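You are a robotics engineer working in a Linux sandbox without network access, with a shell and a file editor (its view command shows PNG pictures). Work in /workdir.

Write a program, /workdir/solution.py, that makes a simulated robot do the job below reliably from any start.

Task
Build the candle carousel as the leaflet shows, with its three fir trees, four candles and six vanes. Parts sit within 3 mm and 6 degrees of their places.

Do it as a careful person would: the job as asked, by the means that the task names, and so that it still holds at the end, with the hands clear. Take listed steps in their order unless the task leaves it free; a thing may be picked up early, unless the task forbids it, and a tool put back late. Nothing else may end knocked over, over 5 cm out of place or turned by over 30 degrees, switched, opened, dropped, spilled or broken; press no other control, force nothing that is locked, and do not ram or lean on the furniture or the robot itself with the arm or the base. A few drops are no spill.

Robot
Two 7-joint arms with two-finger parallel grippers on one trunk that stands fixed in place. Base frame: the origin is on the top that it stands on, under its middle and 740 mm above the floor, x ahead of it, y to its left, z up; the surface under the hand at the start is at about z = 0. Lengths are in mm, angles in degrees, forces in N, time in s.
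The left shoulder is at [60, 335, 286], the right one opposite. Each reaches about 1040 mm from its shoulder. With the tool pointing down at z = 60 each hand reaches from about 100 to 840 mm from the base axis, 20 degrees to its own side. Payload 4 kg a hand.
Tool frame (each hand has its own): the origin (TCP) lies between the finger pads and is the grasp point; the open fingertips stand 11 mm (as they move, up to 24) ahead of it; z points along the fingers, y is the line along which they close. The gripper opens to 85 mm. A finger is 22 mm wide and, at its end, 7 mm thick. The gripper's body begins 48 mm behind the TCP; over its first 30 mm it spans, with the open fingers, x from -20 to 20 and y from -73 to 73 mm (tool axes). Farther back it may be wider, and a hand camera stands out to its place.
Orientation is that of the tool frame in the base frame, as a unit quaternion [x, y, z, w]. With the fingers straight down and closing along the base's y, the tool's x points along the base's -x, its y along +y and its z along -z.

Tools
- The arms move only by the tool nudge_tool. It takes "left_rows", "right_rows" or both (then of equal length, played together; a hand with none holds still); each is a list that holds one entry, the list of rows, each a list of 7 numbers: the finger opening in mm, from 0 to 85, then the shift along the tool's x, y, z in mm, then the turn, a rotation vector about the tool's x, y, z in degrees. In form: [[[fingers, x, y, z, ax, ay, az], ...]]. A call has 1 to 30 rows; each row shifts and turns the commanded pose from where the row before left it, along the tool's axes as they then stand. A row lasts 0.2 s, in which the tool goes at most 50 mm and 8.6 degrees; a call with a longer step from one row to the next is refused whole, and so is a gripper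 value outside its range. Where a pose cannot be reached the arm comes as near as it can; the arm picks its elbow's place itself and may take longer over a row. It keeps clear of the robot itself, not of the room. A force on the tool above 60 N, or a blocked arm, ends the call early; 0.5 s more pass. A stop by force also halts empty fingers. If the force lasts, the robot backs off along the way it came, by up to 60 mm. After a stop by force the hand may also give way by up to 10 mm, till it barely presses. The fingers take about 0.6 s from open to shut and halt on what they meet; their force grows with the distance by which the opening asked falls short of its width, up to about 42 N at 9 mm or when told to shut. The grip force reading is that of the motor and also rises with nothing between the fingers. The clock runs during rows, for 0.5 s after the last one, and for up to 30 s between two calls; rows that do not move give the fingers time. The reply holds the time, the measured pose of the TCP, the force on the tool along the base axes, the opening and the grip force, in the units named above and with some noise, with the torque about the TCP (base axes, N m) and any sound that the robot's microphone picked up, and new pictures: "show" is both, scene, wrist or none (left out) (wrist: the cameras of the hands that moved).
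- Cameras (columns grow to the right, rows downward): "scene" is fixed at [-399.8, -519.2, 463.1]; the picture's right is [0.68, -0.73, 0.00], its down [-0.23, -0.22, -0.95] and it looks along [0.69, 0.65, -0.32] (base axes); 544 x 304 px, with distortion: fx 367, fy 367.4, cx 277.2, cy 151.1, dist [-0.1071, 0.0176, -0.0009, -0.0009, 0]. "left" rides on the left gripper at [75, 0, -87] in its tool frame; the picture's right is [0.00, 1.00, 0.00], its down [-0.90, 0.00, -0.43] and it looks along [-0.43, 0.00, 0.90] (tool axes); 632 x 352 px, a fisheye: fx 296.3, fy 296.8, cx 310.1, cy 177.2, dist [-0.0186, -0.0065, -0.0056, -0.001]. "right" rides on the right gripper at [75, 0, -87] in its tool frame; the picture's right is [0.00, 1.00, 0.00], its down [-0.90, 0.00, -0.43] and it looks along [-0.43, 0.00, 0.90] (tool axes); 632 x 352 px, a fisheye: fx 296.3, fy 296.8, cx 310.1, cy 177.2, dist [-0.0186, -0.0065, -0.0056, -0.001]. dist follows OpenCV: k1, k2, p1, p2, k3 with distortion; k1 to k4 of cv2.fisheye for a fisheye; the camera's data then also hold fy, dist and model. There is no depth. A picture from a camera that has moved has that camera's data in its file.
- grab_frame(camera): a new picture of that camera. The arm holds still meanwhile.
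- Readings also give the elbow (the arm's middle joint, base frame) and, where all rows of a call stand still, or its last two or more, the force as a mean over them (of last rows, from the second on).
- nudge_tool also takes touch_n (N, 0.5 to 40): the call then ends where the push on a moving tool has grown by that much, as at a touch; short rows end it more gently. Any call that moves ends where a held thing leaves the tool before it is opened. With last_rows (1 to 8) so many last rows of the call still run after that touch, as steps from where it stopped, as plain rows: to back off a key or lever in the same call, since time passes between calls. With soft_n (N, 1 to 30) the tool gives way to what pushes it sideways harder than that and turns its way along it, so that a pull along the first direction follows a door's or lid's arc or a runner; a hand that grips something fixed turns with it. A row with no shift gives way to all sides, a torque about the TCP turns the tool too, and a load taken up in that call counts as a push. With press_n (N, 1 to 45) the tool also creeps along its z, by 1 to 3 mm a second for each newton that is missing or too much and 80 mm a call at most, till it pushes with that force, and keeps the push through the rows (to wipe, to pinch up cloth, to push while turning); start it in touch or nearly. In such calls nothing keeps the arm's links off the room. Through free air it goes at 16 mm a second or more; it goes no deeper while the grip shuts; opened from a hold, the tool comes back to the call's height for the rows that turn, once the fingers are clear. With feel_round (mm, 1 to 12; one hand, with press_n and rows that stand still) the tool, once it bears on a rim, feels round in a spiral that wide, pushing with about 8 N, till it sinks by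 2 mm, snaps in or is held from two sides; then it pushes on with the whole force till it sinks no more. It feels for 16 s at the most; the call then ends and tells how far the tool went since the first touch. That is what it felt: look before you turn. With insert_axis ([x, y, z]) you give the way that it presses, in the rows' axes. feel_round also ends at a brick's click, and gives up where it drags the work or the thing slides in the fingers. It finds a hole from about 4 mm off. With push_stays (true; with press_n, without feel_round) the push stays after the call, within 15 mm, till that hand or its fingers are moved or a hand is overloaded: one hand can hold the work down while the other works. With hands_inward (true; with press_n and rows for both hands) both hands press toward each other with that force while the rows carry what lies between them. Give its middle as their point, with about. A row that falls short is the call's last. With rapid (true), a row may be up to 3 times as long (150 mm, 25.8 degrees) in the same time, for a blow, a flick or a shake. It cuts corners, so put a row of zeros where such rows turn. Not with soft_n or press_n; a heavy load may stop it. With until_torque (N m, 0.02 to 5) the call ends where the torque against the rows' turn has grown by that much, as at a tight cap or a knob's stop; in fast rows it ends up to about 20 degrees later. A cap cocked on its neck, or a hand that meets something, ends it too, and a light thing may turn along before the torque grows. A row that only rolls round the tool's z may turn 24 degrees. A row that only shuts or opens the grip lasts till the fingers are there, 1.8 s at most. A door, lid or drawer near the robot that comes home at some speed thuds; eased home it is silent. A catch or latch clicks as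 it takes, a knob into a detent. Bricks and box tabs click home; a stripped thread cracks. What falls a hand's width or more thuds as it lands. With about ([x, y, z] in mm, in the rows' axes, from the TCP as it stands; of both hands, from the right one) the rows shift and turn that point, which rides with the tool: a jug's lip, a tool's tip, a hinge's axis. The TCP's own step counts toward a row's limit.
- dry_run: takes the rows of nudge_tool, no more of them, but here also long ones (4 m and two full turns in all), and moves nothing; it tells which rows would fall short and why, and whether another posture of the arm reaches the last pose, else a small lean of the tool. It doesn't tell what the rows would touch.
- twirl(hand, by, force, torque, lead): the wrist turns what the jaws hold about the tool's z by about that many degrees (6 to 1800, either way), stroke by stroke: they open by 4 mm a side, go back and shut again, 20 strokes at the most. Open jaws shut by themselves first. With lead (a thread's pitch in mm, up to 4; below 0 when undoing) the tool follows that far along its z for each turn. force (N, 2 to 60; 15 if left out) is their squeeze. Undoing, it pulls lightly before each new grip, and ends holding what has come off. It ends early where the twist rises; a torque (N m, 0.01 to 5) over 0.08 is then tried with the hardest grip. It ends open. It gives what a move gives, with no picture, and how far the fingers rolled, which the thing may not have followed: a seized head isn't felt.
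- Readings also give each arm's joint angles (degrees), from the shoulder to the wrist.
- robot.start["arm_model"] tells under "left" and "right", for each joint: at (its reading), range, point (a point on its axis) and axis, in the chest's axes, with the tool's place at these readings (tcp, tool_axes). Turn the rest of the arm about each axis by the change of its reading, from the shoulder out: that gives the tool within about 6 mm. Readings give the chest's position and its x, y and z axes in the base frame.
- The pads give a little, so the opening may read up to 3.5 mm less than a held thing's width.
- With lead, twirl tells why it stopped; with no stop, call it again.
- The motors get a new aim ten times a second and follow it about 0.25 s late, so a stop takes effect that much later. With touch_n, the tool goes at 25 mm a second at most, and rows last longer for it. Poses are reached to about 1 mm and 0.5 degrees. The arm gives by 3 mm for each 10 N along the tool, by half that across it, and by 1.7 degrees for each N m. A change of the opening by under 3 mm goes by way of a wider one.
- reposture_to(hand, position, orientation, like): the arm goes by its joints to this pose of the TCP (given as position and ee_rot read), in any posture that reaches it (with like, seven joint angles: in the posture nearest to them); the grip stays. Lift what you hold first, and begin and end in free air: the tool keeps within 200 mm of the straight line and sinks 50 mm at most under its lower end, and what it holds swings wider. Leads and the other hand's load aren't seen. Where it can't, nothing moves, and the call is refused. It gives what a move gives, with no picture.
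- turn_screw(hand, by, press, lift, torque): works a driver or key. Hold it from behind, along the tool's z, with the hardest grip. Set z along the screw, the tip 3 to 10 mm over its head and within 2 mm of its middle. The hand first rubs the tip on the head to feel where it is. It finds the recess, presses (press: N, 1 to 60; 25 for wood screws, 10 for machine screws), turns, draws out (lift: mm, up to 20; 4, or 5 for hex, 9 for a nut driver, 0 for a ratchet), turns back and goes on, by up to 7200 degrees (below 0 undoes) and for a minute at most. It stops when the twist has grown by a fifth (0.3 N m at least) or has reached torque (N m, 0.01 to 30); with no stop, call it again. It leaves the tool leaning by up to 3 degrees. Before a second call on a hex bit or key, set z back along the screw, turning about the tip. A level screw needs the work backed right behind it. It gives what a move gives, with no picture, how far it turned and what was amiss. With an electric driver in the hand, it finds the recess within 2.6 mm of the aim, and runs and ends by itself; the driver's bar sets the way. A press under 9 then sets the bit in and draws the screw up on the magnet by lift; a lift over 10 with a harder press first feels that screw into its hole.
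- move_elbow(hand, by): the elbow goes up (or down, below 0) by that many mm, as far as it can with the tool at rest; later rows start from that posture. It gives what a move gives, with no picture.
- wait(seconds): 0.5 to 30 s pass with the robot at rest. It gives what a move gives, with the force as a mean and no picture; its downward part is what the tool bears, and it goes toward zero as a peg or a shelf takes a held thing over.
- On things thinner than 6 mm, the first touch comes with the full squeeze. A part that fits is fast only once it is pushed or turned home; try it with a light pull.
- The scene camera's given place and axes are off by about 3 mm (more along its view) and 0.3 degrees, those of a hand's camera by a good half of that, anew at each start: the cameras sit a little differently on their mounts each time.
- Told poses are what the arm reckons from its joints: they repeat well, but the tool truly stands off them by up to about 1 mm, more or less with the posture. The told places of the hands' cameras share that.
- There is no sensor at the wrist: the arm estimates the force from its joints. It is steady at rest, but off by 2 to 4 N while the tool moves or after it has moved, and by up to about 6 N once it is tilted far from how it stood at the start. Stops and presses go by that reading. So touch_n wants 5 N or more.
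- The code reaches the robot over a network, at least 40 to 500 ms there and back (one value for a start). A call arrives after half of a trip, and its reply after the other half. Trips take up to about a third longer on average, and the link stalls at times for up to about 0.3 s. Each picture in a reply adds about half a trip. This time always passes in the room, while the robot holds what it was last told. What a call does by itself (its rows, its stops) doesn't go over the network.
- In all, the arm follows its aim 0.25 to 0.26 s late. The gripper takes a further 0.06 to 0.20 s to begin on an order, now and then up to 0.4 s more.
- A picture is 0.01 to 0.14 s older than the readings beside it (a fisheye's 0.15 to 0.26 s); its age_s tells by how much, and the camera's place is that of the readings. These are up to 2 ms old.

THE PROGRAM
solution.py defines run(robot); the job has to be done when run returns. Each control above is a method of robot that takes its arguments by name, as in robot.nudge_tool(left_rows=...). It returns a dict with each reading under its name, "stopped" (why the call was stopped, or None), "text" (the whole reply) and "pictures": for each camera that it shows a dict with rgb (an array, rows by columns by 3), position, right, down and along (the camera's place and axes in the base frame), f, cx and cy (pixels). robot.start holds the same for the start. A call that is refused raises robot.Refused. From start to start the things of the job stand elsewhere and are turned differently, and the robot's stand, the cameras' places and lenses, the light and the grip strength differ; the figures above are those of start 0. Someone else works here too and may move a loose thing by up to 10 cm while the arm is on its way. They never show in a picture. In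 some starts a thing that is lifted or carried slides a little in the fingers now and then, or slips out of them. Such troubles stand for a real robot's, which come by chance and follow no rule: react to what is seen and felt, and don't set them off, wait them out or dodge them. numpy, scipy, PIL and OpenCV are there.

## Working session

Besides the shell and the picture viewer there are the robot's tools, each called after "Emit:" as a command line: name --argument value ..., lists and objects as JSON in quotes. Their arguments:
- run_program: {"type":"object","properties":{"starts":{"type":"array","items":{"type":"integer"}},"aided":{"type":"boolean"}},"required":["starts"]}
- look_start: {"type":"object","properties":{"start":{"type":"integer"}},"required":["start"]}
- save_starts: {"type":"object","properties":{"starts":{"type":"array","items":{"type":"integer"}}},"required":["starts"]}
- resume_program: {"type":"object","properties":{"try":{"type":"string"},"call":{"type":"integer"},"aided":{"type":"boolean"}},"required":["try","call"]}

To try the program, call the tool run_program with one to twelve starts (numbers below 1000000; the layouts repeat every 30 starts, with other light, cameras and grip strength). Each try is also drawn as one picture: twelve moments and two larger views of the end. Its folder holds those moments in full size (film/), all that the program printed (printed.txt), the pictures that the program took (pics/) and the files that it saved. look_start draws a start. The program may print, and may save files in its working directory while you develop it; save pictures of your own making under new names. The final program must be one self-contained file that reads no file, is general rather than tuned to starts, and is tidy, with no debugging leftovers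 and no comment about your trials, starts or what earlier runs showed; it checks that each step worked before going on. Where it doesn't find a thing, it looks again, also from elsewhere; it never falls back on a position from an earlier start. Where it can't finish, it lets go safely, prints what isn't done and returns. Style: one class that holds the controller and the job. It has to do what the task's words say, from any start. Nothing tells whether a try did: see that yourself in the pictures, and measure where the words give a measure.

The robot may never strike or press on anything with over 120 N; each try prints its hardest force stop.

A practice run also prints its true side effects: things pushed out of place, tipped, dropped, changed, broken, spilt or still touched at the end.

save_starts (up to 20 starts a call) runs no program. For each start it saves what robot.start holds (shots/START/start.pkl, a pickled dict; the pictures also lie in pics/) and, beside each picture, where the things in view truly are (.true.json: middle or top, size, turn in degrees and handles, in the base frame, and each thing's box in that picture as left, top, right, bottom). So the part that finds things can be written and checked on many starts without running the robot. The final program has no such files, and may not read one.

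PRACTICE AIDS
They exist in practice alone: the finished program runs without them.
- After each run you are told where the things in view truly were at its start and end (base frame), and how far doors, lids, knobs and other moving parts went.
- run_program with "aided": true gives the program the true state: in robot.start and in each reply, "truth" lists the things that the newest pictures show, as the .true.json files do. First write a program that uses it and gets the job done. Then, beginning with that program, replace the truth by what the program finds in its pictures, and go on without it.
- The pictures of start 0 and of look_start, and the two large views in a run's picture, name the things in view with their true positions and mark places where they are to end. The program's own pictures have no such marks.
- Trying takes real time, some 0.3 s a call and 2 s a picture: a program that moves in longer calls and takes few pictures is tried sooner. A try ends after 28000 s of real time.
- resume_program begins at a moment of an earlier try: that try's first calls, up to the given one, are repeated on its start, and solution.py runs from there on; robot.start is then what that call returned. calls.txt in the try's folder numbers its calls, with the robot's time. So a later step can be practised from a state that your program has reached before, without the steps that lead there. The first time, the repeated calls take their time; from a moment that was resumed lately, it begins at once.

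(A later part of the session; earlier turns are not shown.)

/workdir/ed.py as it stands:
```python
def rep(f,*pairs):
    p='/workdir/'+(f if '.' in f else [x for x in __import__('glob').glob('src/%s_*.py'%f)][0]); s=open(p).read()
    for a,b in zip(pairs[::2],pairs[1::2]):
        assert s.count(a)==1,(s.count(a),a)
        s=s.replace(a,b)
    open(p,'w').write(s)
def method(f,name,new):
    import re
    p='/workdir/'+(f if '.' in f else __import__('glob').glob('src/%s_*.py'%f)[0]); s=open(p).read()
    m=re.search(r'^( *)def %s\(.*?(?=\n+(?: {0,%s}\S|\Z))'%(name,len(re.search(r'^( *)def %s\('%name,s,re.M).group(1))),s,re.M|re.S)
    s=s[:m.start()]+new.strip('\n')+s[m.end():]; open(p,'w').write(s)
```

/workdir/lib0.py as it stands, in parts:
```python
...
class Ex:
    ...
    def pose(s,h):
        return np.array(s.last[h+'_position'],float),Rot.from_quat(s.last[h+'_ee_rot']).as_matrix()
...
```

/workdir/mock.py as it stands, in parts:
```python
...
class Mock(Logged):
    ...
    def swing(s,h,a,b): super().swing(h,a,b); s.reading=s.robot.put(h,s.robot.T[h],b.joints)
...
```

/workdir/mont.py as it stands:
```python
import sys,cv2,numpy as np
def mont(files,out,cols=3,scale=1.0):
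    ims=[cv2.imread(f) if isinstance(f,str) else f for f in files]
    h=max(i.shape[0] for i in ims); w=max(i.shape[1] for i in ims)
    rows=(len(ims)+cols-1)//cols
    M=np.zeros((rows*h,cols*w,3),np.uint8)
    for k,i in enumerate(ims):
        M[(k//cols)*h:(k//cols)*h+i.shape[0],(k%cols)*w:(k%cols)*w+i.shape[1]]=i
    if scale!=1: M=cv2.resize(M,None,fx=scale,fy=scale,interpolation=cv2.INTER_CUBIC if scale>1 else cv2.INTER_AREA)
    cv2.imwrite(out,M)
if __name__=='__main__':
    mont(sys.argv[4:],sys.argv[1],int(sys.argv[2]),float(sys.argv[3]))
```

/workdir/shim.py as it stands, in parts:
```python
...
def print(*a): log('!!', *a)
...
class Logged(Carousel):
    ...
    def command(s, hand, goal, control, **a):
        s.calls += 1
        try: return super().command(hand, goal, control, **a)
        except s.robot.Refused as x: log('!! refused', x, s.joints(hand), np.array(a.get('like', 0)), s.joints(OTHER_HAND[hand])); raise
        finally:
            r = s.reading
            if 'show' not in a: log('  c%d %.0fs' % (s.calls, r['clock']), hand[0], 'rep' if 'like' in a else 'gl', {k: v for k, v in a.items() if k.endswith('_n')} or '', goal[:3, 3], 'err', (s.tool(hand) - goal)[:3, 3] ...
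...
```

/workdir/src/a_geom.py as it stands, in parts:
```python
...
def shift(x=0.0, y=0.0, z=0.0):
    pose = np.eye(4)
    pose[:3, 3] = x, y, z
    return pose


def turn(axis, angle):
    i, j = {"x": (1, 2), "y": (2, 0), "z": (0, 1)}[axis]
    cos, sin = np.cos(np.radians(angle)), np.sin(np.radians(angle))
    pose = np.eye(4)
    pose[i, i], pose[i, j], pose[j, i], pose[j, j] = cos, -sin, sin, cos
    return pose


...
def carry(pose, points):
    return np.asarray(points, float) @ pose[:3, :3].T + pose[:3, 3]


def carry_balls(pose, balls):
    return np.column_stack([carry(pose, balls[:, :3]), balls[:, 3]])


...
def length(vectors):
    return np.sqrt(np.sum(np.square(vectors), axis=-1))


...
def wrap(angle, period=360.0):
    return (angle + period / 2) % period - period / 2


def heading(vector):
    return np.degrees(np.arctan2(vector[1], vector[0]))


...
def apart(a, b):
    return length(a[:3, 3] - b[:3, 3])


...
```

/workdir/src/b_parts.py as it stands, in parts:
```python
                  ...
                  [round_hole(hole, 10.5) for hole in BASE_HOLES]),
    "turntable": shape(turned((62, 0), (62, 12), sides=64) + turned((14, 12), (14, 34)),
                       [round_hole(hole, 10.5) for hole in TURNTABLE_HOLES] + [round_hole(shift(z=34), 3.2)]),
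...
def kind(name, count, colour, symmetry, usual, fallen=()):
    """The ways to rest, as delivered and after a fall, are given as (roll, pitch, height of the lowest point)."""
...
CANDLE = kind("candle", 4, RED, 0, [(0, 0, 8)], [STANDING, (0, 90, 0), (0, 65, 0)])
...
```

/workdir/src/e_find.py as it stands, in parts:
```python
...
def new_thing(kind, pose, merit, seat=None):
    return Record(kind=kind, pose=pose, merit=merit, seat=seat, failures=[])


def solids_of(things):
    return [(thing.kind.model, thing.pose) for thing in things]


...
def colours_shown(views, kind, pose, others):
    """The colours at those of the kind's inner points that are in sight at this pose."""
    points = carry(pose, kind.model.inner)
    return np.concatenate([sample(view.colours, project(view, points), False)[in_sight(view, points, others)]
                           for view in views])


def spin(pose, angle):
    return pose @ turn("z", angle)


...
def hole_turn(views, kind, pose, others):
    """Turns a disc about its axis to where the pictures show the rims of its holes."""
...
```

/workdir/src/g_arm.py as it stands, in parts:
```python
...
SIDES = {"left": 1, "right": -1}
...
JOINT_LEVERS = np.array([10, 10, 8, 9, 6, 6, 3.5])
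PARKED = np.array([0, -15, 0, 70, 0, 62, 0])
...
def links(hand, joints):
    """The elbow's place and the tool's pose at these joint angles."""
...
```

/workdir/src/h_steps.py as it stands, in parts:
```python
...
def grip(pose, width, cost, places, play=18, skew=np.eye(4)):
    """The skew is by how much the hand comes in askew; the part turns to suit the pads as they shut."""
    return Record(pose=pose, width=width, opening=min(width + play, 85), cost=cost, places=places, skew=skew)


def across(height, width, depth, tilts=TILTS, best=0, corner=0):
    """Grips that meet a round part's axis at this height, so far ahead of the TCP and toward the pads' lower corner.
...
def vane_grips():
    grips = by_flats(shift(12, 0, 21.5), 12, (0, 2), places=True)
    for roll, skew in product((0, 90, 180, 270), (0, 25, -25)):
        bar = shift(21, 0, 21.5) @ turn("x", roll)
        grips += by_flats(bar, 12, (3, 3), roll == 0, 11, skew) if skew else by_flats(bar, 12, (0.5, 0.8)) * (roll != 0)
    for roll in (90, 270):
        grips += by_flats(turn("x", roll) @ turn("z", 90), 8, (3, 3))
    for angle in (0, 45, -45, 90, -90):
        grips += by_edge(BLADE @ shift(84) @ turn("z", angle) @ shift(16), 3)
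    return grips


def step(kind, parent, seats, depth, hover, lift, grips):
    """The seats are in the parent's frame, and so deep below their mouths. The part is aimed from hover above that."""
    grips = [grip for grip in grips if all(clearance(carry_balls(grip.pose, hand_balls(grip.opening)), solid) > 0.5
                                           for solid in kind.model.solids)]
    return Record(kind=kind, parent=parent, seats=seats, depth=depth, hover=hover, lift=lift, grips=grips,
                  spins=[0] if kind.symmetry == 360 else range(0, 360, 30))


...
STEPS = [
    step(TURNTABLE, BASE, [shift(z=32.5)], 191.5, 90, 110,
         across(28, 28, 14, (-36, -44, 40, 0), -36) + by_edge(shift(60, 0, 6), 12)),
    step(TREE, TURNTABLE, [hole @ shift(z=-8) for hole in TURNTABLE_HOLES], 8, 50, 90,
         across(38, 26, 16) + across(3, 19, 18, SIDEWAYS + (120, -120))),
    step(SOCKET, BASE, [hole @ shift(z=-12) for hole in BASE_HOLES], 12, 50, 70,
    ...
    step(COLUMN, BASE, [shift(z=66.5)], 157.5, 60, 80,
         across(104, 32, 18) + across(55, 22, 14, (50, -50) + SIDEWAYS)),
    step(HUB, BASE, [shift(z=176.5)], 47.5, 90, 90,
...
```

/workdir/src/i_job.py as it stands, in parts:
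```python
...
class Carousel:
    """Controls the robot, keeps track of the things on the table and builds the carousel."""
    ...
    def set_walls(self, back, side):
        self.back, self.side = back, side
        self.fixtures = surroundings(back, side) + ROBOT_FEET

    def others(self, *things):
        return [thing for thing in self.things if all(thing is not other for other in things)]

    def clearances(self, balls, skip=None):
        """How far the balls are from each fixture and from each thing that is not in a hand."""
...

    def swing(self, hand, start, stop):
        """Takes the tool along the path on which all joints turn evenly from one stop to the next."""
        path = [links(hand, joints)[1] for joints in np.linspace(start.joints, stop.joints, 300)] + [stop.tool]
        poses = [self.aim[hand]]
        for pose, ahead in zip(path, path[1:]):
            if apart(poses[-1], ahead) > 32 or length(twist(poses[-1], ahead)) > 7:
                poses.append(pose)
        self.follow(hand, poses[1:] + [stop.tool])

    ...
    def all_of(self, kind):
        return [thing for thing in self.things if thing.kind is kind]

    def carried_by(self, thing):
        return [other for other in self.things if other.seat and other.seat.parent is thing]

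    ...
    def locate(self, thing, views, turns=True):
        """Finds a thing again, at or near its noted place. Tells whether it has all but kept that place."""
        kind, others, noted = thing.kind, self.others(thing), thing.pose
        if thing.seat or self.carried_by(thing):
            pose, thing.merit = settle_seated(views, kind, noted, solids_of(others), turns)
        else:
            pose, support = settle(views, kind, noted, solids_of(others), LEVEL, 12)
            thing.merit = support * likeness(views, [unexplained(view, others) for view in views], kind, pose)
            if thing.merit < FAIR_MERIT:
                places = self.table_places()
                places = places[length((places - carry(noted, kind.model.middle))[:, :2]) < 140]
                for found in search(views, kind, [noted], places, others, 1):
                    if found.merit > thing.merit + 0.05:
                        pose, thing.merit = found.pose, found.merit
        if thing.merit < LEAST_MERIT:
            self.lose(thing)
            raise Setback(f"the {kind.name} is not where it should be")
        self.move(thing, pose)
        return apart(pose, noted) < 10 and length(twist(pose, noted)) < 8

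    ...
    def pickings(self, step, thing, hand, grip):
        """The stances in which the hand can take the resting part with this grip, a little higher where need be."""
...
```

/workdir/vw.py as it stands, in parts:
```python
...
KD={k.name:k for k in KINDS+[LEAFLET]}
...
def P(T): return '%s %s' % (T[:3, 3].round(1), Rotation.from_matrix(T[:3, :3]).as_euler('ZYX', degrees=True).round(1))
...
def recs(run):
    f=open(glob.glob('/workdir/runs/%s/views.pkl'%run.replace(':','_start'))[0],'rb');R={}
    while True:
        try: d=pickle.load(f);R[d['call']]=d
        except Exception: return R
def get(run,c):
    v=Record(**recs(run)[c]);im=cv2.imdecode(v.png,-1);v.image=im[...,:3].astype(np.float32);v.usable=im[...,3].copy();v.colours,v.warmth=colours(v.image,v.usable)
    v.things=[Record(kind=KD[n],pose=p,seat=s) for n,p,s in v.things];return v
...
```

View /workdir/v/a.png

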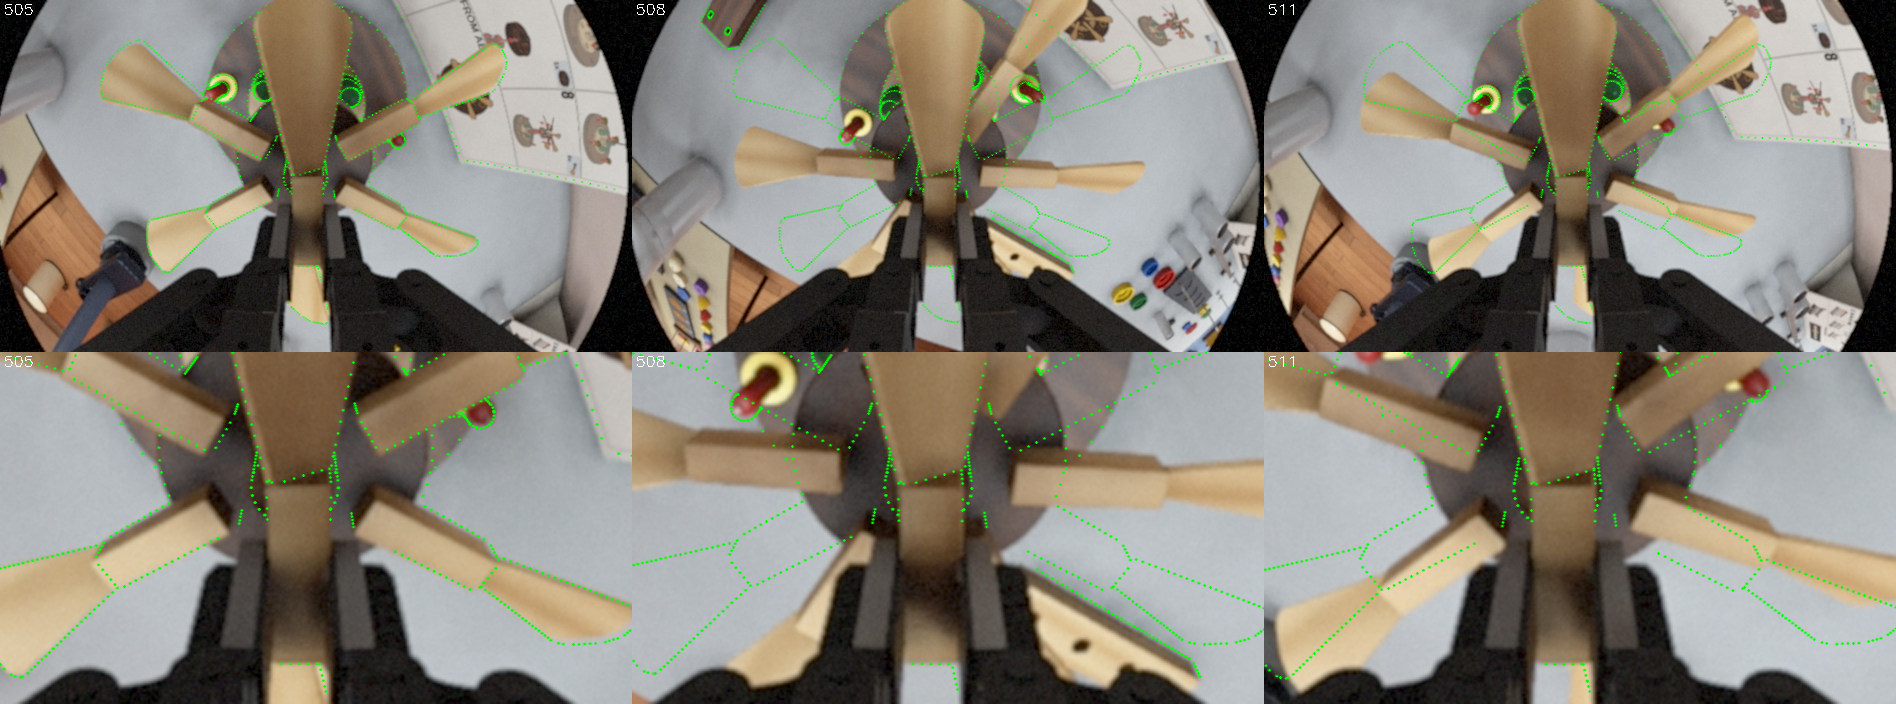

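```bash
cd /workdir; cat src/a_geom.py src/c_vision.py src/e_find.py
```

```text
"""Builds the candle carousel with two arms, guided by the two hand cameras.

Every part has a small solid model. Its colour gives a first place, its edges the exact one.
Grips and ways are chosen against a model of the table, and each part is set down by touch.
Lengths are in mm and angles in degrees; a pose is a 4 x 4 matrix in the base frame.
"""
from contextlib import suppress
from functools import lru_cache, partial
from itertools import cycle, islice, product
from types import SimpleNamespace as Record

import cv2
import numpy as np
from scipy import ndimage
from scipy.spatial.distance import cdist
from scipy.spatial.transform import Rotation

# ---------------------------------------------------------------- geometry


def shift(x=0.0, y=0.0, z=0.0):
    pose = np.eye(4)
    pose[:3, 3] = x, y, z
    return pose


def turn(axis, angle):
    i, j = {"x": (1, 2), "y": (2, 0), "z": (0, 1)}[axis]
    cos, sin = np.cos(np.radians(angle)), np.sin(np.radians(angle))
    pose = np.eye(4)
    pose[i, i], pose[i, j], pose[j, i], pose[j, j] = cos, -sin, sin, cos
    return pose


def frame(axes, origin):
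    pose = np.eye(4)
    pose[:3, :3], pose[:3, 3] = axes, origin
    return pose


def inverse(pose):
    return frame(pose[:3, :3].T, -pose[:3, :3].T @ pose[:3, 3])


def carry(pose, points):
    return np.asarray(points, float) @ pose[:3, :3].T + pose[:3, 3]


def carry_balls(pose, balls):
    return np.column_stack([carry(pose, balls[:, :3]), balls[:, 3]])


def as_balls(points, radius):
    return np.column_stack([points, np.full(len(points), radius)])


def length(vectors):
    return np.sqrt(np.sum(np.square(vectors), axis=-1))


def unit(vectors):
    return vectors / np.maximum(length(vectors), 1e-9)[..., None]


def wrap(angle, period=360.0):
    return (angle + period / 2) % period - period / 2


def heading(vector):
    return np.degrees(np.arctan2(vector[1], vector[0]))


def between(a, b):
    return np.degrees(np.arccos(np.clip(a @ b, -1, 1)))


def apart(a, b):
    return length(a[:3, 3] - b[:3, 3])


def twist(a, b):
    """The rotation vector, in the axes of pose a, that turns it into pose b."""
    return Rotation.from_matrix(a[:3, :3].T @ b[:3, :3]).as_rotvec(degrees=True)


def spokes(count, first=0.0):
    angles = np.radians(first + np.arange(count) * 360.0 / count)
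    return np.stack([np.cos(angles), np.sin(angles), 0 * angles], -1)


def grid(x, y, z, step):
    return np.stack(np.meshgrid(*(np.arange(low, high + 1e-6, step) for low, high in (x, y, z))), -1).reshape(-1, 3)


def thin_out(points, step):
    return points[np.unique(np.floor(points / step), axis=0, return_index=True)[1]]


UP = np.array([0.0, 0.0, 1.0])
DOWNWARD = turn("x", 180)

# ---------------------------------------------------------------- solid models
# A solid is convex. Each row of its edges holds a point, the edge's direction and the normals
# of the two faces that meet there.


def edge_rows(points, directions, first, second):
    return np.hstack(np.broadcast_arrays(points, directions, first, second))


def edge_line(a, b, first, second, spacing):
    count = max(2, round(length(b - a) / spacing))
    along = (np.arange(count)[:, None] + 1) / (count + 1)
    return edge_rows(a + along * (b - a), unit(b - a), first, second)


def convex(corners, normals, edges, **more):
    """Besides its faces, a solid has planes that touch its corners, so that they tell distances well."""
    planes = np.vstack([normals, unit(np.array([way for way in product((-1, 0, 1), repeat=3) if any(way)]))])
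    limits = (corners @ planes.T).max(0)
    return Record(corners=corners, normals=normals, offsets=limits[:len(normals)], planes=planes, limits=limits,
                  edges=np.vstack(edges), **more)


def clearance(balls, solid):
    """The least distance between a solid and some balls, each given as x, y, z and radius."""
    return ((balls[:, :3] @ solid.planes.T - solid.limits).max(1) - balls[:, 3]).min()


def prism(outline, low, high, pose=np.eye(4), spacing=2.5):
    """A convex outline, given anticlockwise, drawn out along z."""
    bottom = carry(pose, [(x, y, low) for x, y in outline])
    top = carry(pose, [(x, y, high) for x, y in outline])
    up = pose[:3, 2]
    sides = unit(np.cross(np.roll(top, -1, 0) - top, up))
    edges = []
    for i, side in enumerate(sides):
        k = (i + 1) % len(sides)
        edges += [edge_line(top[i], top[k], up, side, spacing),
                  edge_line(bottom[i], bottom[k], -up, side, spacing),
                  edge_line(bottom[k], top[k], side, sides[k], spacing)]
    return convex(np.vstack([bottom, top]), np.vstack([sides, up, -up]), edges)


def block(x, y, z, pose=np.eye(4), spacing=2.5):
    return prism([(x[0], y[0]), (x[1], y[0]), (x[1], y[1]), (x[0], y[1])], *z, pose, spacing)


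def turned(*profile, sides=32):
    """The solids of a part turned about z, from its (radius, height) pairs."""
    out, round_about = spokes(sides), spokes(sides, 90)
    solids = []
    for (r0, z0), (r1, z1) in zip(profile, profile[1:]):
        if z1 <= z0:
            continue
        bottom, top = out * r0 + UP * z0, out * r1 + UP * z1
        before, side, after = (unit(spokes(sides, k * 180 / sides) * (z1 - z0) + UP * (r0 - r1)) for k in (-1, 0, 1))
        edges = [edge_line(*ends, max(2.5, (z1 - z0) / 25)) for ends in zip(bottom, top, before, after)]
        smooth = solids and solids[-1].radius == r0 and between(solids[-1].normals[0], side[0]) < 35
        if smooth:
            solids[-1].edges[-sides:, 6:9] = side
        else:
            edges.append(edge_rows(bottom, round_about, -UP, side))
        edges.append(edge_rows(top, round_about, UP, side))
        solids.append(convex(np.vstack([bottom, top]), np.vstack([side, UP, -UP]), edges, radius=r1))
    return solids


def round_hole(pose, radius, count=24):
    return edge_rows(carry(pose, spokes(count) * radius), spokes(count, 90), UP, UP)


def square_hole(pose, side):
    corners = carry(pose, spokes(4, 45) * side / np.sqrt(2))
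    return np.vstack([edge_line(corners[i - 1], corners[i], UP, UP, side / 5) for i in range(4)])


def piece(model, point, reach):
    """The model with only those edges that lie near the point."""
    near = length(model.edges[:, :3] - point) < reach
    return Record(**{**vars(model), "edges": model.edges[near], "is_hole": model.is_hole[near]})


def shape(solids, holes=()):
    """A model: its edges for measuring, a cloud on its skin for keeping clear, a few inner points for finding."""
    edges = np.vstack([solid.edges for solid in solids] + list(holes))
    is_hole = np.arange(len(edges)) >= sum(len(solid.edges) for solid in solids)
    skin = []
    for solid in solids:
        points = grid(*zip(solid.corners.min(0) + 1, solid.corners.max(0)), step=4)
        depth = (solid.offsets - points @ solid.normals.T).min(1)
        skin.append(points[(depth >= 0) & (depth < 4)])
    skin = np.vstack(skin)
    cloud = np.vstack([thin_out(edges[:, :3], 2.5), skin])
    middle = skin.mean(0)
    return Record(solids=solids, edges=edges, is_hole=is_hole, cloud=cloud, middle=middle,
                  radius=length(cloud - middle).max(), balls=as_balls(thin_out(cloud, 10), 2),
                  inner=skin[(np.arange(30) * 0.618 % 1 * len(skin)).astype(int)])



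# ---------------------------------------------------------------- pictures


def lens(view, angle):
    square = angle * angle
    return 1 + square * (view.dist[0] + square * (view.dist[1] + square * (view.dist[2] + square * view.dist[3])))


def project(view, points):
    local = (points - view.eye) @ view.axes
    aside = np.maximum(np.hypot(local[..., 0], local[..., 1]), 1e-9)
    angle = np.arctan2(aside, local[..., 2])
    return view.centre + view.focal * local[..., :2] * (angle * lens(view, np.minimum(angle, 1.25)) / aside)[..., None]


def sight(view, pixels):
    plane = (np.asarray(pixels, float) - view.centre) / view.focal
    angle = bent = np.minimum(length(plane), 1.15)
    for _ in range(6):
        angle = bent / lens(view, angle)
    local = np.concatenate([unit(plane) * np.sin(angle)[..., None], np.cos(angle)[..., None]], -1)
    return local @ view.axes.T


def at_height(view, pixels, height):
    rays = sight(view, pixels)
    return view.eye + rays * ((height - view.eye[2]) / np.minimum(rays[..., 2], -1e-3))[..., None]


def sample(image, pixels, smooth=True):
    pixels = np.asarray(pixels, np.float32)
    count = pixels.size // 2
    rows = np.resize(pixels, (count // 256 + 1, 256, 2))
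    values = cv2.remap(image, rows, None, cv2.INTER_LINEAR if smooth else cv2.INTER_NEAREST)
    return values.reshape(-1, *image.shape[2:])[:count].reshape(pixels.shape[:-1] + image.shape[2:])


def hidden(view, points, model, pose, margin):
    """Which points the model, grown by the margin, hides from the camera."""
    back = inverse(pose)
    eye = carry(back, view.eye)
    rays = carry(back, points) - eye
    covered = np.zeros(len(points), bool)
    near = length(np.cross(unit(rays), model.middle - eye)) < model.radius + margin
    if near.any():
        for solid in model.solids:
            rate = rays[near] @ solid.normals.T + 1e-12
            reach = (solid.offsets + margin - solid.normals @ eye) / rate
            covered[near] |= np.where(rate < 0, reach, 0).max(1) < np.minimum(np.where(rate > 0, reach, 1).min(1), 1)
    return covered


def in_sight(view, points, others):
    """Which points lie in the usable part of the view, with none of the other models in front."""
    shown = sample(view.usable, project(view, points), False) > 0
    for model, pose in others:
        shown[shown] = ~hidden(view, points[shown], model, pose, -0.15)
    return shown


def visible_edges(view, model, pose, others):
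    """The numbers of the model's edge points that the view shows, and which of them lie on a rim or outline."""
    edges = model.edges
    toward = carry(inverse(pose), view.eye) - edges[:, :3]
    first, second = (toward * edges[:, 6:9]).sum(1) > 0, (toward * edges[:, 9:]).sum(1) > 0
    sharp = model.is_hole | ((edges[:, 6:9] * edges[:, 9:]).sum(1) < 0.5)
    chosen = np.flatnonzero((first != second) | (first & sharp))
    chosen = chosen[in_sight(view, carry(pose, edges[chosen, :3]), [(model, pose), *others])]
    return chosen, (model.is_hole | (first != second))[chosen]


def find_edges(view, points, directions, reach):
    """Looks across each edge, up to reach pixels to either side: the normals, offsets and contrasts found."""
    pixels = project(view, points)
    along = unit(project(view, points + 0.1 * directions) - pixels)
    across = along[:, ::-1] * (1, -1)
    steps = np.arange(-2 * reach - 3, 2 * reach + 4) / 2
    line = pixels[:, None] + steps[:, None] * across[:, None]
    colours = sum(sample(view.image, line + k * along[:, None]) for k in (-1, 0, 1)) / 3
    slope = length(ndimage.gaussian_filter1d(colours, 1.3, axis=1, order=1, mode="nearest"))
    left, middle, right = slope[:, 2:-4], slope[:, 3:-3], slope[:, 4:-2]
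    merit = np.where((middle >= left) & (middle > right), middle, 0) * np.exp(-(steps[3:-3] / reach) ** 2)
    best = np.arange(len(points)), merit.argmax(1)
    between_steps = (right - left)[best] / np.maximum(2 * (2 * middle - left - right)[best], 1e-6)
    brightness = colours[:, 3:-3].mean(2)[best]
    contrast = np.where(merit[best] > 0, middle[best], 0) / (0.6 + 0.022 * brightness)
    return across, steps[3:-3][best[1]] + np.clip(between_steps, -1, 1) / 2, contrast


def fit(views, model, pose, slack, others=(), axes=np.eye(3), reaches=(6, 4, 2, 2)):
    """Moves the model until its edges lie on those of the views.

    The slack tells how far it may well be off: three shifts along the given axes and three turns about them.
    Returns the pose and the share of its rims and outline that the views bear out.
    """
    slack = np.maximum(slack, 1e-3) * np.array([1, 1, 1, np.pi / 180, np.pi / 180, np.pi / 180])
    moved, support = np.zeros(6), 0.0
    for reach in reaches:
        middle = carry(pose, model.middle)
        found = []
        for view in views:
            chosen, outline = visible_edges(view, model, pose, others)
            if len(chosen) < 8:
                continue
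            points = carry(pose, model.edges[chosen, :3])
            across, offsets, contrast = find_edges(view, points, model.edges[chosen, 3:6] @ pose[:3, :3].T, reach)
            pulls = ((project(view, points[:, None] + 0.1 * np.eye(3)) - project(view, points)[:, None])
                     * across[:, None]).sum(2) * 10
            rates = np.hstack([pulls @ axes, np.cross(points - middle, pulls) @ axes])
            found.append((rates, offsets, contrast, outline))
        if not found:
            return pose, 0.0
        rates, offsets, contrast, outline = map(np.concatenate, zip(*found))
        trust = np.clip(contrast / 3, 0, 1) ** 2 * np.where(outline, 1.0, 0.5)
        step = np.zeros(6)
        for scale in (reach, reach / 2, reach / 4, reach / 4):
            weights = 2 * trust / (1 + ((offsets - rates @ step) / scale) ** 2) ** 2
            step = np.linalg.solve((rates.T * weights) @ rates + np.diag(slack ** -2),
                                   (rates.T * weights) @ offsets - moved / slack ** 2)
        moved += step
        spin = Rotation.from_rotvec(axes @ step[3:]).as_matrix()
        pose = frame(spin, middle + axes @ step[:3] - spin @ middle) @ pose
        agrees = (np.abs(offsets - rates @ step) < 0.9) & (contrast > 1)
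        support = agrees[outline].sum() / max(outline.sum(), 12)
    return pose, support


def best_fit(fits):
    return max(fits, key=lambda result: result[1])


# ---------------------------------------------------------------- finding things

LEVEL, LEANING = (6, 6, 0.7, 0, 0, 10), (6, 6, 6, 10, 10, 10)
LEAST_MERIT, FAIR_MERIT = 0.2, 0.35


def silhouette(view, model, pose):
    mask = np.zeros(view.usable.shape, np.uint8)
    if between(unit(carry(pose, model.middle) - view.eye), view.axes[:, 2]) > 75:
        return mask
    return fill(view, mask, [carry(pose, solid.corners) for solid in model.solids])


def new_thing(kind, pose, merit, seat=None):
    return Record(kind=kind, pose=pose, merit=merit, seat=seat, failures=[])


def solids_of(things):
    return [(thing.kind.model, thing.pose) for thing in things]


def unexplained(view, things):
    """The usable pixels, less those that show one of the things."""
    free = view.usable > 0
    for thing in things:
        outline = cv2.dilate(silhouette(view, thing.kind.model, thing.pose), np.ones((5, 5), np.uint8))
        free &= (outline == 0) | (view.colours != thing.kind.colour)
    return free


def likeness(views, frees, kind, pose):
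    """From 0 to 1: how well the patches of the kind's colour match its outline at this pose."""
    counts = np.array([0, 30, 0, 10.0])
    for view, free in zip(views, frees):
        outline = silhouette(view, kind.model, pose)
        inside = outline > 0
        around = cv2.dilate(outline, np.ones((11, 11), np.uint8)) > cv2.dilate(outline, np.ones((5, 5), np.uint8))
        coloured = free & (view.colours == kind.colour)
        counts += [np.count_nonzero(inside & coloured),
                   0.8 * np.count_nonzero(inside & free) + 0.2 * np.count_nonzero(view.usable[inside]),
                   np.count_nonzero(around & coloured), np.count_nonzero(around & free)]
    hits, area, spills, ring = counts
    return hits / area * (1 - spills / ring) ** 2


def colours_shown(views, kind, pose, others):
    """The colours at those of the kind's inner points that are in sight at this pose."""
    points = carry(pose, kind.model.inner)
    return np.concatenate([sample(view.colours, project(view, points), False)[in_sight(view, points, others)]
                           for view in views])


def spin(pose, angle):
    return pose @ turn("z", angle)


def is_upright(pose):
    return pose[2, 2] > 0.98


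def hole_turn(views, kind, pose, others):
    """Turns a disc about its axis to where the pictures show the rims of its holes."""
    rims = kind.model.edges[kind.model.is_hole]
    angles = np.arange(-kind.symmetry / 2, kind.symmetry / 2, 120 / length(rims[:, :2]).max())
    merits = -np.abs(angles) / 5
    points = np.vstack([carry(spin(pose, angle), rims[:, :3]) for angle in angles])
    directions = np.vstack([rims[:, 3:6] @ spin(pose, angle)[:3, :3].T for angle in angles])
    for view in views:
        _, offsets, contrast = find_edges(view, points, directions, 3)
        evidence = np.minimum(contrast, 4) * np.exp(-offsets ** 2 / 4) - 1
        merits += (evidence * in_sight(view, points, others)).reshape(len(angles), -1).sum(1)
    return spin(pose, angles[merits.argmax()])


def settle(views, kind, pose, others, slack, reach):
    """Fits a thing that rests somewhere near this pose; returns the pose and the support of its edges."""
    reaches, starts = (reach, reach, 4, 2, 2), [pose]
    if is_upright(pose) and kind.symmetry < 180:
        pose, support = fit(views, kind.model, pose, (*slack[:5], 0), others, reaches=reaches)
        if not (kind.symmetry and slack[5]):
            return pose, support
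        reaches, starts = (3, 2), [hole_turn(views, kind, pose, others)]
    elif kind is CANDLE:
        starts.append(pose @ shift(*2 * kind.model.middle) @ turn("x", 180))
    return best_fit(fit(views, kind.model, start, slack, others, reaches=reaches) for start in starts)


def settle_seated(views, kind, pose, others, turns=True):
    """Fits a part of the carousel, with or without its turn about its axis; returns the pose and its merit."""
    pose, support = settle(views, kind, pose, others, (2, 2, 1, 0, 0, 3 * turns), 8)
    matches = colours_shown(views, kind, pose, others) == kind.colour
    return pose, (support + (matches.sum() + 0.5) / (len(matches) + 1)) ** 2 / 4


def first_guesses(views, frees, kind, rest, places, count):
    """The places and turns at which most of the kind's inner points fall on its colour, and few around it."""
    model = kind.model
    rest = shift(*-carry(rest, model.middle)[:2]) @ rest
    signs = [cv2.GaussianBlur(np.where(free, view.colours == kind.colour, 0.25).astype(np.float32), (0, 0), 1.5)
             for view, free in zip(views, frees)]
    middles = [project(view, places + carry(rest, model.middle)) for view in views]
    seen = np.array([sample(view.usable, pixels, False) for view, pixels in zip(views, middles)])
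    weights = seen / np.array([length(places - view.eye) ** 2 for view in views])
    weights /= weights.sum(0) + 1e-12
    likely = sum(weight * sample(cv2.dilate(sign, np.ones((7, 7), np.uint8)), pixels)
                 for weight, sign, pixels in zip(weights, signs, middles)) > 0.5
    places, weights = places[likely], weights[:, likely]
    is_round = abs(rest[2, 2]) > 0.98 and kind.symmetry < 180
    poses = [turn("z", angle) @ rest for angle in ([0] if is_round else range(0, 360, 10))]
    outward = spokes(12) @ rest[:3, :3]
    probes = np.vstack([model.inner, model.cloud[(model.cloud @ outward.T).argmax(0)] + 9 * outward])
    worth = np.repeat([1 / len(model.inner), -0.6 / len(outward)], [len(model.inner), len(outward)])
    merits = np.zeros((len(places), len(poses)))
    for (view, sign, weight), (number, pose) in product(zip(views, signs, weights), enumerate(poses)):
        counts = weight > 0
        pixels = project(view, places[counts, None] + carry(pose, probes))
        merits[counts, number] += weight[counts] * (sample(sign, pixels) @ worth)
    guesses = []
    while len(guesses) < count and merits.size and merits.max() > 0.3:
        place, number = np.unravel_index(merits.argmax(), merits.shape)
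        guesses.append(shift(*places[place]) @ poses[number])
        alike = np.abs(wrap((np.arange(len(poses)) - number) * 10)) < 90
        merits[np.ix_(length(places - places[place]) < 0.5 * model.radius, alike)] = 0
    return guesses


def buried(model, pose, things):
    """Whether the model would lie inside one of the things for the most part."""
    for thing in things:
        points = carry(inverse(thing.pose) @ pose, model.inner)
        if any((points @ solid.normals.T < solid.offsets).all(1).mean() > 0.45 for solid in thing.kind.model.solids):
            return True
    return False


def search(views, kind, rests, places, known, count, slack=LEVEL):
    """Finds up to so many things of a kind, apart from the known ones, that rest in these ways on these places."""
    frees = [unexplained(view, known) for view in views]
    candidates = [settle(views, kind, pose, solids_of(known), slack, 12 if kind.model.radius > 90 else 6)
                  for rest in rests for pose in first_guesses(views, frees, kind, rest, places, 4 * count + 12)
                  if not buried(kind.model, pose, known) and likeness(views, frees, kind, pose) > 0.25]
    found = []
    while candidates and len(found) < count:
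        merits = [support * likeness(views, frees, kind, pose) for pose, support in candidates]
        if max(merits) < LEAST_MERIT:
            break
        found.append(new_thing(kind, candidates.pop(np.argmax(merits))[0], max(merits)))
        frees = [free & unexplained(view, found[-1:]) for view, free in zip(views, frees)]
    return found


def on_top(places, things):
    """Those of the places on the table that a wide thing covers, raised to its top."""
    tops = [places[:0]]
    for thing in things:
        body = thing.kind.model.solids[0]
        raised = places + UP * carry(thing.pose, body.corners)[:, 2].max()
        covered = (carry(inverse(thing.pose), raised - UP) @ body.normals.T < body.offsets).all(1)
        if np.ptp(body.corners[:, 1]) > 40:
            tops.append(raised[covered])
    return np.vstack(tops)


def search_fallen(views, kind, places, known):
    """The best thing of a kind that lies level on the table or on another thing, and the best that leans."""
    places = np.vstack([places, on_top(places, known)])
    level, leaning = (search(views, kind, kind.usual + kind.fallen, places, known, 1, slack)
                      for slack in (LEVEL, LEANING))
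    return level + [new_thing(kind, thing.pose, 0.85 * thing.merit) for thing in leaning]
```

```bash
cd /workdir; cat ed.py; python3 - <<'E'
from ed import *
method('i','swing','''    def swing(self, hand, start, stop):
        """Turns all joints evenly from one stop to the next, in stages so short that the arm makes no detour."""
        stages = int(np.abs((stop.joints - start.joints) * JOINT_LEVERS).max() / 220) + 1
        for joints in np.linspace(start.joints, stop.joints, stages + 1)[1:]:
            tool = links(hand, joints)[1]
            self.command(hand, tool, partial(self.robot.reposture_to, hand=hand), position=tool[:3, 3].tolist(),
                         orientation=Rotation.from_matrix(tool[:3, :3]).as_quat().tolist(), like=joints.tolist())
''')
rep('h','across(104, 32, 18)','across(104, 32, 11)','(0, 25, -25)):','(0, 14, -14)):')
rep('e','''def hole_turn(views, kind, pose, others):
    """Turns a disc about its axis to where the pictures show the rims of its holes."""''','''def hole_turn(views, kind, pose, others, riders):
    """Turns a disc about its axis to where the pictures show the rims of its holes, and the parts that ride in them."""''',
'''    return spin(pose, angles[merits.argmax()])''','''    for rider, (number, angle) in product(riders, enumerate(angles)):
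        shown = colours_shown(views, rider.kind, spin(pose, angle) @ rider.seat.pose, [])
        merits[number] += np.where(shown == rider.kind.colour, 0.5, -0.5).sum()
    return spin(pose, angles[merits.argmax()])''',
'def settle(views, kind, pose, others, slack, reach):','def settle(views, kind, pose, others, slack, reach, riders=()):',
'[hole_turn(views, kind, pose, others)]','[hole_turn(views, kind, pose, others, riders)]',
'def settle_seated(views, kind, pose, others, turns=True):','def settle_seated(views, kind, pose, others, turns=True, riders=()):',
'3 * turns), 8)','3 * turns), 8, riders)')
rep('i','settle_seated(views, kind, noted, solids_of(others), turns)','settle_seated(views, kind, noted, solids_of(others), turns, self.carried_by(thing))')
E
cat > t23.py <<'E'
# replay the parent's turn in all aiming views; compare with truth
from vw import *
import re
for run in sys.argv[1:]:
    R=recs(run);out=[]
    log=open(glob.glob('runs/%s/log.txt'%run.replace(':','_start'))[0]).read()
    for c,name in re.findall(r'c(\d+) look \w\n grip.*\n locate (hub|turntable|base)',log):
        v=get(run,int(c));k=KD[name];t=[t for t in v.things if t.kind is k][0]
        st=[s for s in STEPS if s.parent is k and len(s.seats)>1][0]
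        if v.held[v.hand][0]!=st.kind.name: continue
        rid=[Record(kind=x.kind,seat=Record(pose=min(st.seats,key=lambda s:apart(t.pose@s,x.pose)))) for x in v.things if x.kind is st.kind and x.seat]
        tr=[x for x in v.truth if name in x['name']]
        if not tr or not rid: continue
        o=solids_of([x for x in v.things if x is not t])
        r=[wrap(heading(settle_seated([v],k,t.pose,o,True,q)[0][:3,0])-tr[0]['yaw'],k.symmetry if name!='turntable' else 30) for q in ((),rid)]
        out.append('%s%d:%.1f/%.1f'%(name[0],len(rid),*r))
    print(run,*out)
E
python3 t23.py 012:33 012:34 012:36 012:41 012:43 012:44 012:45
```

```text
def rep(f,*pairs):
    p='/workdir/'+(f if '.' in f else [x for x in __import__('glob').glob('src/%s_*.py'%f)][0]); s=open(p).read()
    for a,b in zip(pairs[::2],pairs[1::2]):
        assert s.count(a)==1,(s.count(a),a)
        s=s.replace(a,b)
    open(p,'w').write(s)
def method(f,name,new):
    import re
    p='/workdir/'+(f if '.' in f else __import__('glob').glob('src/%s_*.py'%f)[0]); s=open(p).read()
    m=re.search(r'^( *)def %s\(.*?(?=\n+(?: {0,%s}\S|\Z))'%(name,len(re.search(r'^( *)def %s\('%name,s,re.M).group(1))),s,re.M|re.S)
    s=s[:m.start()]+new.strip('\n')+s[m.end():]; open(p,'w').write(s)
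012:33 t1:-0.7/-0.7 t2:0.4/0.4 b1:0.2/0.2 b2:0.3/0.3 b3:0.4/0.4 h1:-0.4/-0.4 h2:0.3/0.3 h3:0.2/0.2 h4:0.2/0.2 h5:-0.7/-0.7
012:34 t1:-0.0/-0.0 t2:0.5/0.5 b1:0.0/0.0 b2:-0.1/-0.1 b3:-0.0/-0.0 h1:0.3/0.3 h2:0.2/0.2 h3:0.2/0.2 h4:0.1/0.1 h5:-26.4/-0.5 h5:-8.4/1.5 h5:16.8/3.2 h5:-10.3/-2.2 h5:17.9/2.8 h5:-8.6/-1.1 h5:18.0/2.6 h5:0.3/0.3 h5:0.4/0.4
012:36 t1:0.1/0.1 t2:0.2/0.2 b1:-0.4/-0.4 b2:-0.3/-0.3 b3:-0.3/-0.3 h1:0.4/0.4 h2:0.1/0.1 h3:-0.1/-0.1 h4:-0.5/-0.5 h5:-0.2/-0.2
012:41 t1:-0.3/-0.3 t2:0.1/0.1 b1:-0.1/-0.1 b2:-0.0/-0.0 b3:-0.1/-0.1 h1:-0.7/-0.7 h2:-0.4/-0.4 h3:-0.4/-0.4 h4:0.1/0.1
012:43 t1:0.2/0.2 t2:0.6/0.6 b1:0.1/0.1 b2:0.2/0.2 b3:-0.0/-0.0 h1:0.3/0.3 h2:-0.4/-0.4 h3:-0.5/-0.5 h4:0.4/0.4 h5:0.6/0.6
012:44 t1:0.3/0.3 t2:-0.4/-0.4 b1:-0.5/-0.5 b2:-0.4/-0.4 b3:-0.1/-0.1 h1:-0.0/-0.0 h2:-0.2/-0.2 h3:0.2/0.2 h4:0.2/0.2 h5:0.0/0.0
012:45 t1:0.5/0.5 t2:0.1/0.1 b1:0.0/0.0 b2:0.0/0.0 b3:0.1/0.1 h1:-0.4/-0.4 h2:-0.4/-0.4 h3:0.3/0.3 h4:-0.4/-0.4 h5:-0.1/-0.1
```

```bash
cd /workdir; cat > t24.py <<'E'
# Monte Carlo: can a part that falls near its place be picked?
from vw import *
import re,collections,warnings
warnings.simplefilter('ignore')
rng=np.random.default_rng(int(sys.argv[1]));N=collections.Counter();B=collections.Counter();bad=[]
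for run in sys.argv[2:]:
    log=open(glob.glob('runs/%s/log.txt'%run.replace(':','_start'))[0]).read()
    for name,pos,c in re.findall(r'PICK (\w+) \[(.*?)\].*\n(?:.*\n)*?  c(\d+) look',log):
        v=recs(run)[int(c)];k=KD[name];step=[s for s in STEPS if s.kind is k][0];pos=np.array(pos.split(),float)
        w=Carousel.__new__(Carousel);w.set_walls(*v['walls']);w.held=dict.fromkeys(SIDES);w.joints=lambda h:PARKED
        w.things=[new_thing(KD[n],p,1) for n,p,s in v['things']]
        t=min(w.all_of(k),key=lambda t:length(t.pose[:3,3]-pos))
        for _ in range(2):
            for _ in range(200):
                R=k.fallen+k.usual[:1]*(k is not CANDLE);T=turn('z',rng.uniform(0,360))@R[rng.integers(len(R))]
                m=carry(T,k.model.middle)*(1,1,0);T=shift(*pos*(1,1,0)-m+rng.normal(size=3)*(40,40,0))@T
                if w.clearances(carry_balls(T,k.model.balls),t)[1:].min()>-2: break
            t.pose=T;N[name]+=1
            if not any(w.pickings(step,t,h,g) for g in step.grips for h in SIDES):
                B[name]+=1;cl=w.clearances(carry_balls(T,k.model.balls),t);nm=['table','back','side','sill','win','kit']+['foot']*6+[x.kind.name for x in w.others(t)]
                print(run,name,P(T),[(nm[i],round(cl[i])) for i in np.flatnonzero(cl<30)[1:]]);bad.append((v['walls'],[(x.kind.name,x.pose) for x in w.others(t)],name,T))
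print(N,B);pickle.dump(bad,open('/tmp/bad%s.pkl'%sys.argv[1],'wb'))
E
export OMP_NUM_THREADS=1 OPENBLAS_NUM_THREADS=1; time (python3 t24.py 1 012:33 012:34 012:36 012:41 012:43 > /tmp/o1 & python3 t24.py 2 012:44 012:45 010:31 010:32 010:37 > /tmp/o2; wait); cat /tmp/o1 /tmp/o2 | cut -c1-170
```

```text
012:33 tree [687.7 -24.4  -1. ] [-176.1    0.     0. ] [('leaflet', -1)]
012:33 tree [710.1 -37.   -1. ] [98.7  0.   0. ] [('back', 25), ('leaflet', 13)]
012:33 candle [257.4  31.6   6.9] [131.4  90.    0. ] [('candle rack', 8)]
012:34 socket [ 173.2 -354.4    8.8] [103.1  75.    0. ] []
012:34 candle [ 278.6 -191.6    6.9] [79.5 90.   0. ] [('candle rack', -2), ('candle', 28)]
012:34 candle [ 209.9 -231.9    6.9] [-80.  90.   0.] [('candle rack', -1), ('candle', 16)]
012:34 candle [ 220.2 -208.     6.9] [-101.9   90.     0. ] [('candle rack', -1)]
012:36 turntable [460.4 -16.9  34. ] [-39.3   0.  180. ] [('socket', 16), ('socket', 28)]
012:36 turntable [476.4  67.4  34. ] [ 90.1   0.  180. ] [('leaflet', 19), ('base', 18)]
012:36 candle [322.6 -45.9   6.9] [83.4 90.   0. ] [('candle rack', 16)]
012:36 candle [ 310.9 -201.     6.9] [81.3 90.   0. ] [('candle rack', 28)]
012:41 socket [ 661.4 -186.     8.8] [-74.7  75.    0. ] []
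012:41 candle [ 344.9 -218.     6.9] [37.1 90.   0. ] [('candle rack', -1), ('candle', 23), ('candle', 24)]
012:41 vane [278.4 112.6   4.1] [ 66.8  -5.1 -82. ] [('base', 0), ('socket', 28)]
012:43 vane [ 75.5 500.9  20.4] [-101.6    0.   124.2] [('foot', 23)]
Counter({'vane': 80, 'socket': 44, 'candle': 40, 'tree': 32, 'turntable': 12, 'column': 12, 'hub': 10}) Counter({'candle': 7, 'tree': 2, 'socket': 2, 'turntable': 2, 'van
012:44 turntable [ 456.2 -145.9   36.7] [ 82.3  25.  180. ] [('base', 16)]
012:44 turntable [ 458.  -190.5   36.7] [ 56.7  25.  180. ] []
012:44 candle [ 258.3 -293.9    6.9] [85.5 90.   0. ] [('candle rack', 5)]
012:44 hub [683.8 348.8  39.9] [141.3  34.  180. ] [('back', 19)]
012:44 vane [53.6 62.9  4.1] [-21.6  -5.1 -82. ] [('foot', 9)]
012:44 vane [185.6 445.9  20.4] [-112.8    0.   124.2] [('foot', 18)]
012:45 turntable [ 461.1 -169.3   34. ] [-132.9    0.  -180. ] []
012:45 turntable [ 539.  -267.7   36.7] [ 57.3  25.  180. ] []
012:45 turntable [ 496.7 -287.4   36.7] [133.3  25.  180. ] [('socket', 15)]
012:45 tree [ 339.4 -171.4   20.4] [ 63.7  79.  180. ] [('candle rack', 23), ('socket', 4)]
012:45 tree [ 376.2 -294.3   20.4] [101.3  79.  180. ] [('socket', -2)]
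012:45 hub [578.9 366.8  39.9] [159.8  34.  180. ] [('vane', 7)]
010:31 tree [ 434.5 -422.8   20.4] [  10.   79. -180.] [('kit', -1)]
010:32 turntable [449.5  50.8  34. ] [ 85.4   0.  180. ] [('base', 21), ('tree', 18)]
010:32 turntable [440.5  98.1  36.7] [-54.3  25.  180. ] [('base', 5), ('tree', 9)]
010:32 hub [190.9 444.8  39.9] [ -8.8  34.  180. ] [('vane', 4)]
010:37 turntable [365.2   1.4  36.7] [104.8  25.  180. ] []
010:37 turntable [451.5 -47.7  36.7] [-157.1   25.  -180. ] [('leaflet', 15), ('tree', 29)]
010:37 candle [65.6 88.7  6.9] [177.7  90.    0. ] [('foot', 28)]
Counter({'vane': 66, 'socket': 44, 'candle': 40, 'tree': 30, 'turntable': 12, 'column': 12, 'hub': 10}) Counter({'turntable': 9, 'hub': 3, 'tree': 3, 'candle': 2, 'vane':
real	0m31.225s
user	0m52.393s
sys	0m0.609s
```

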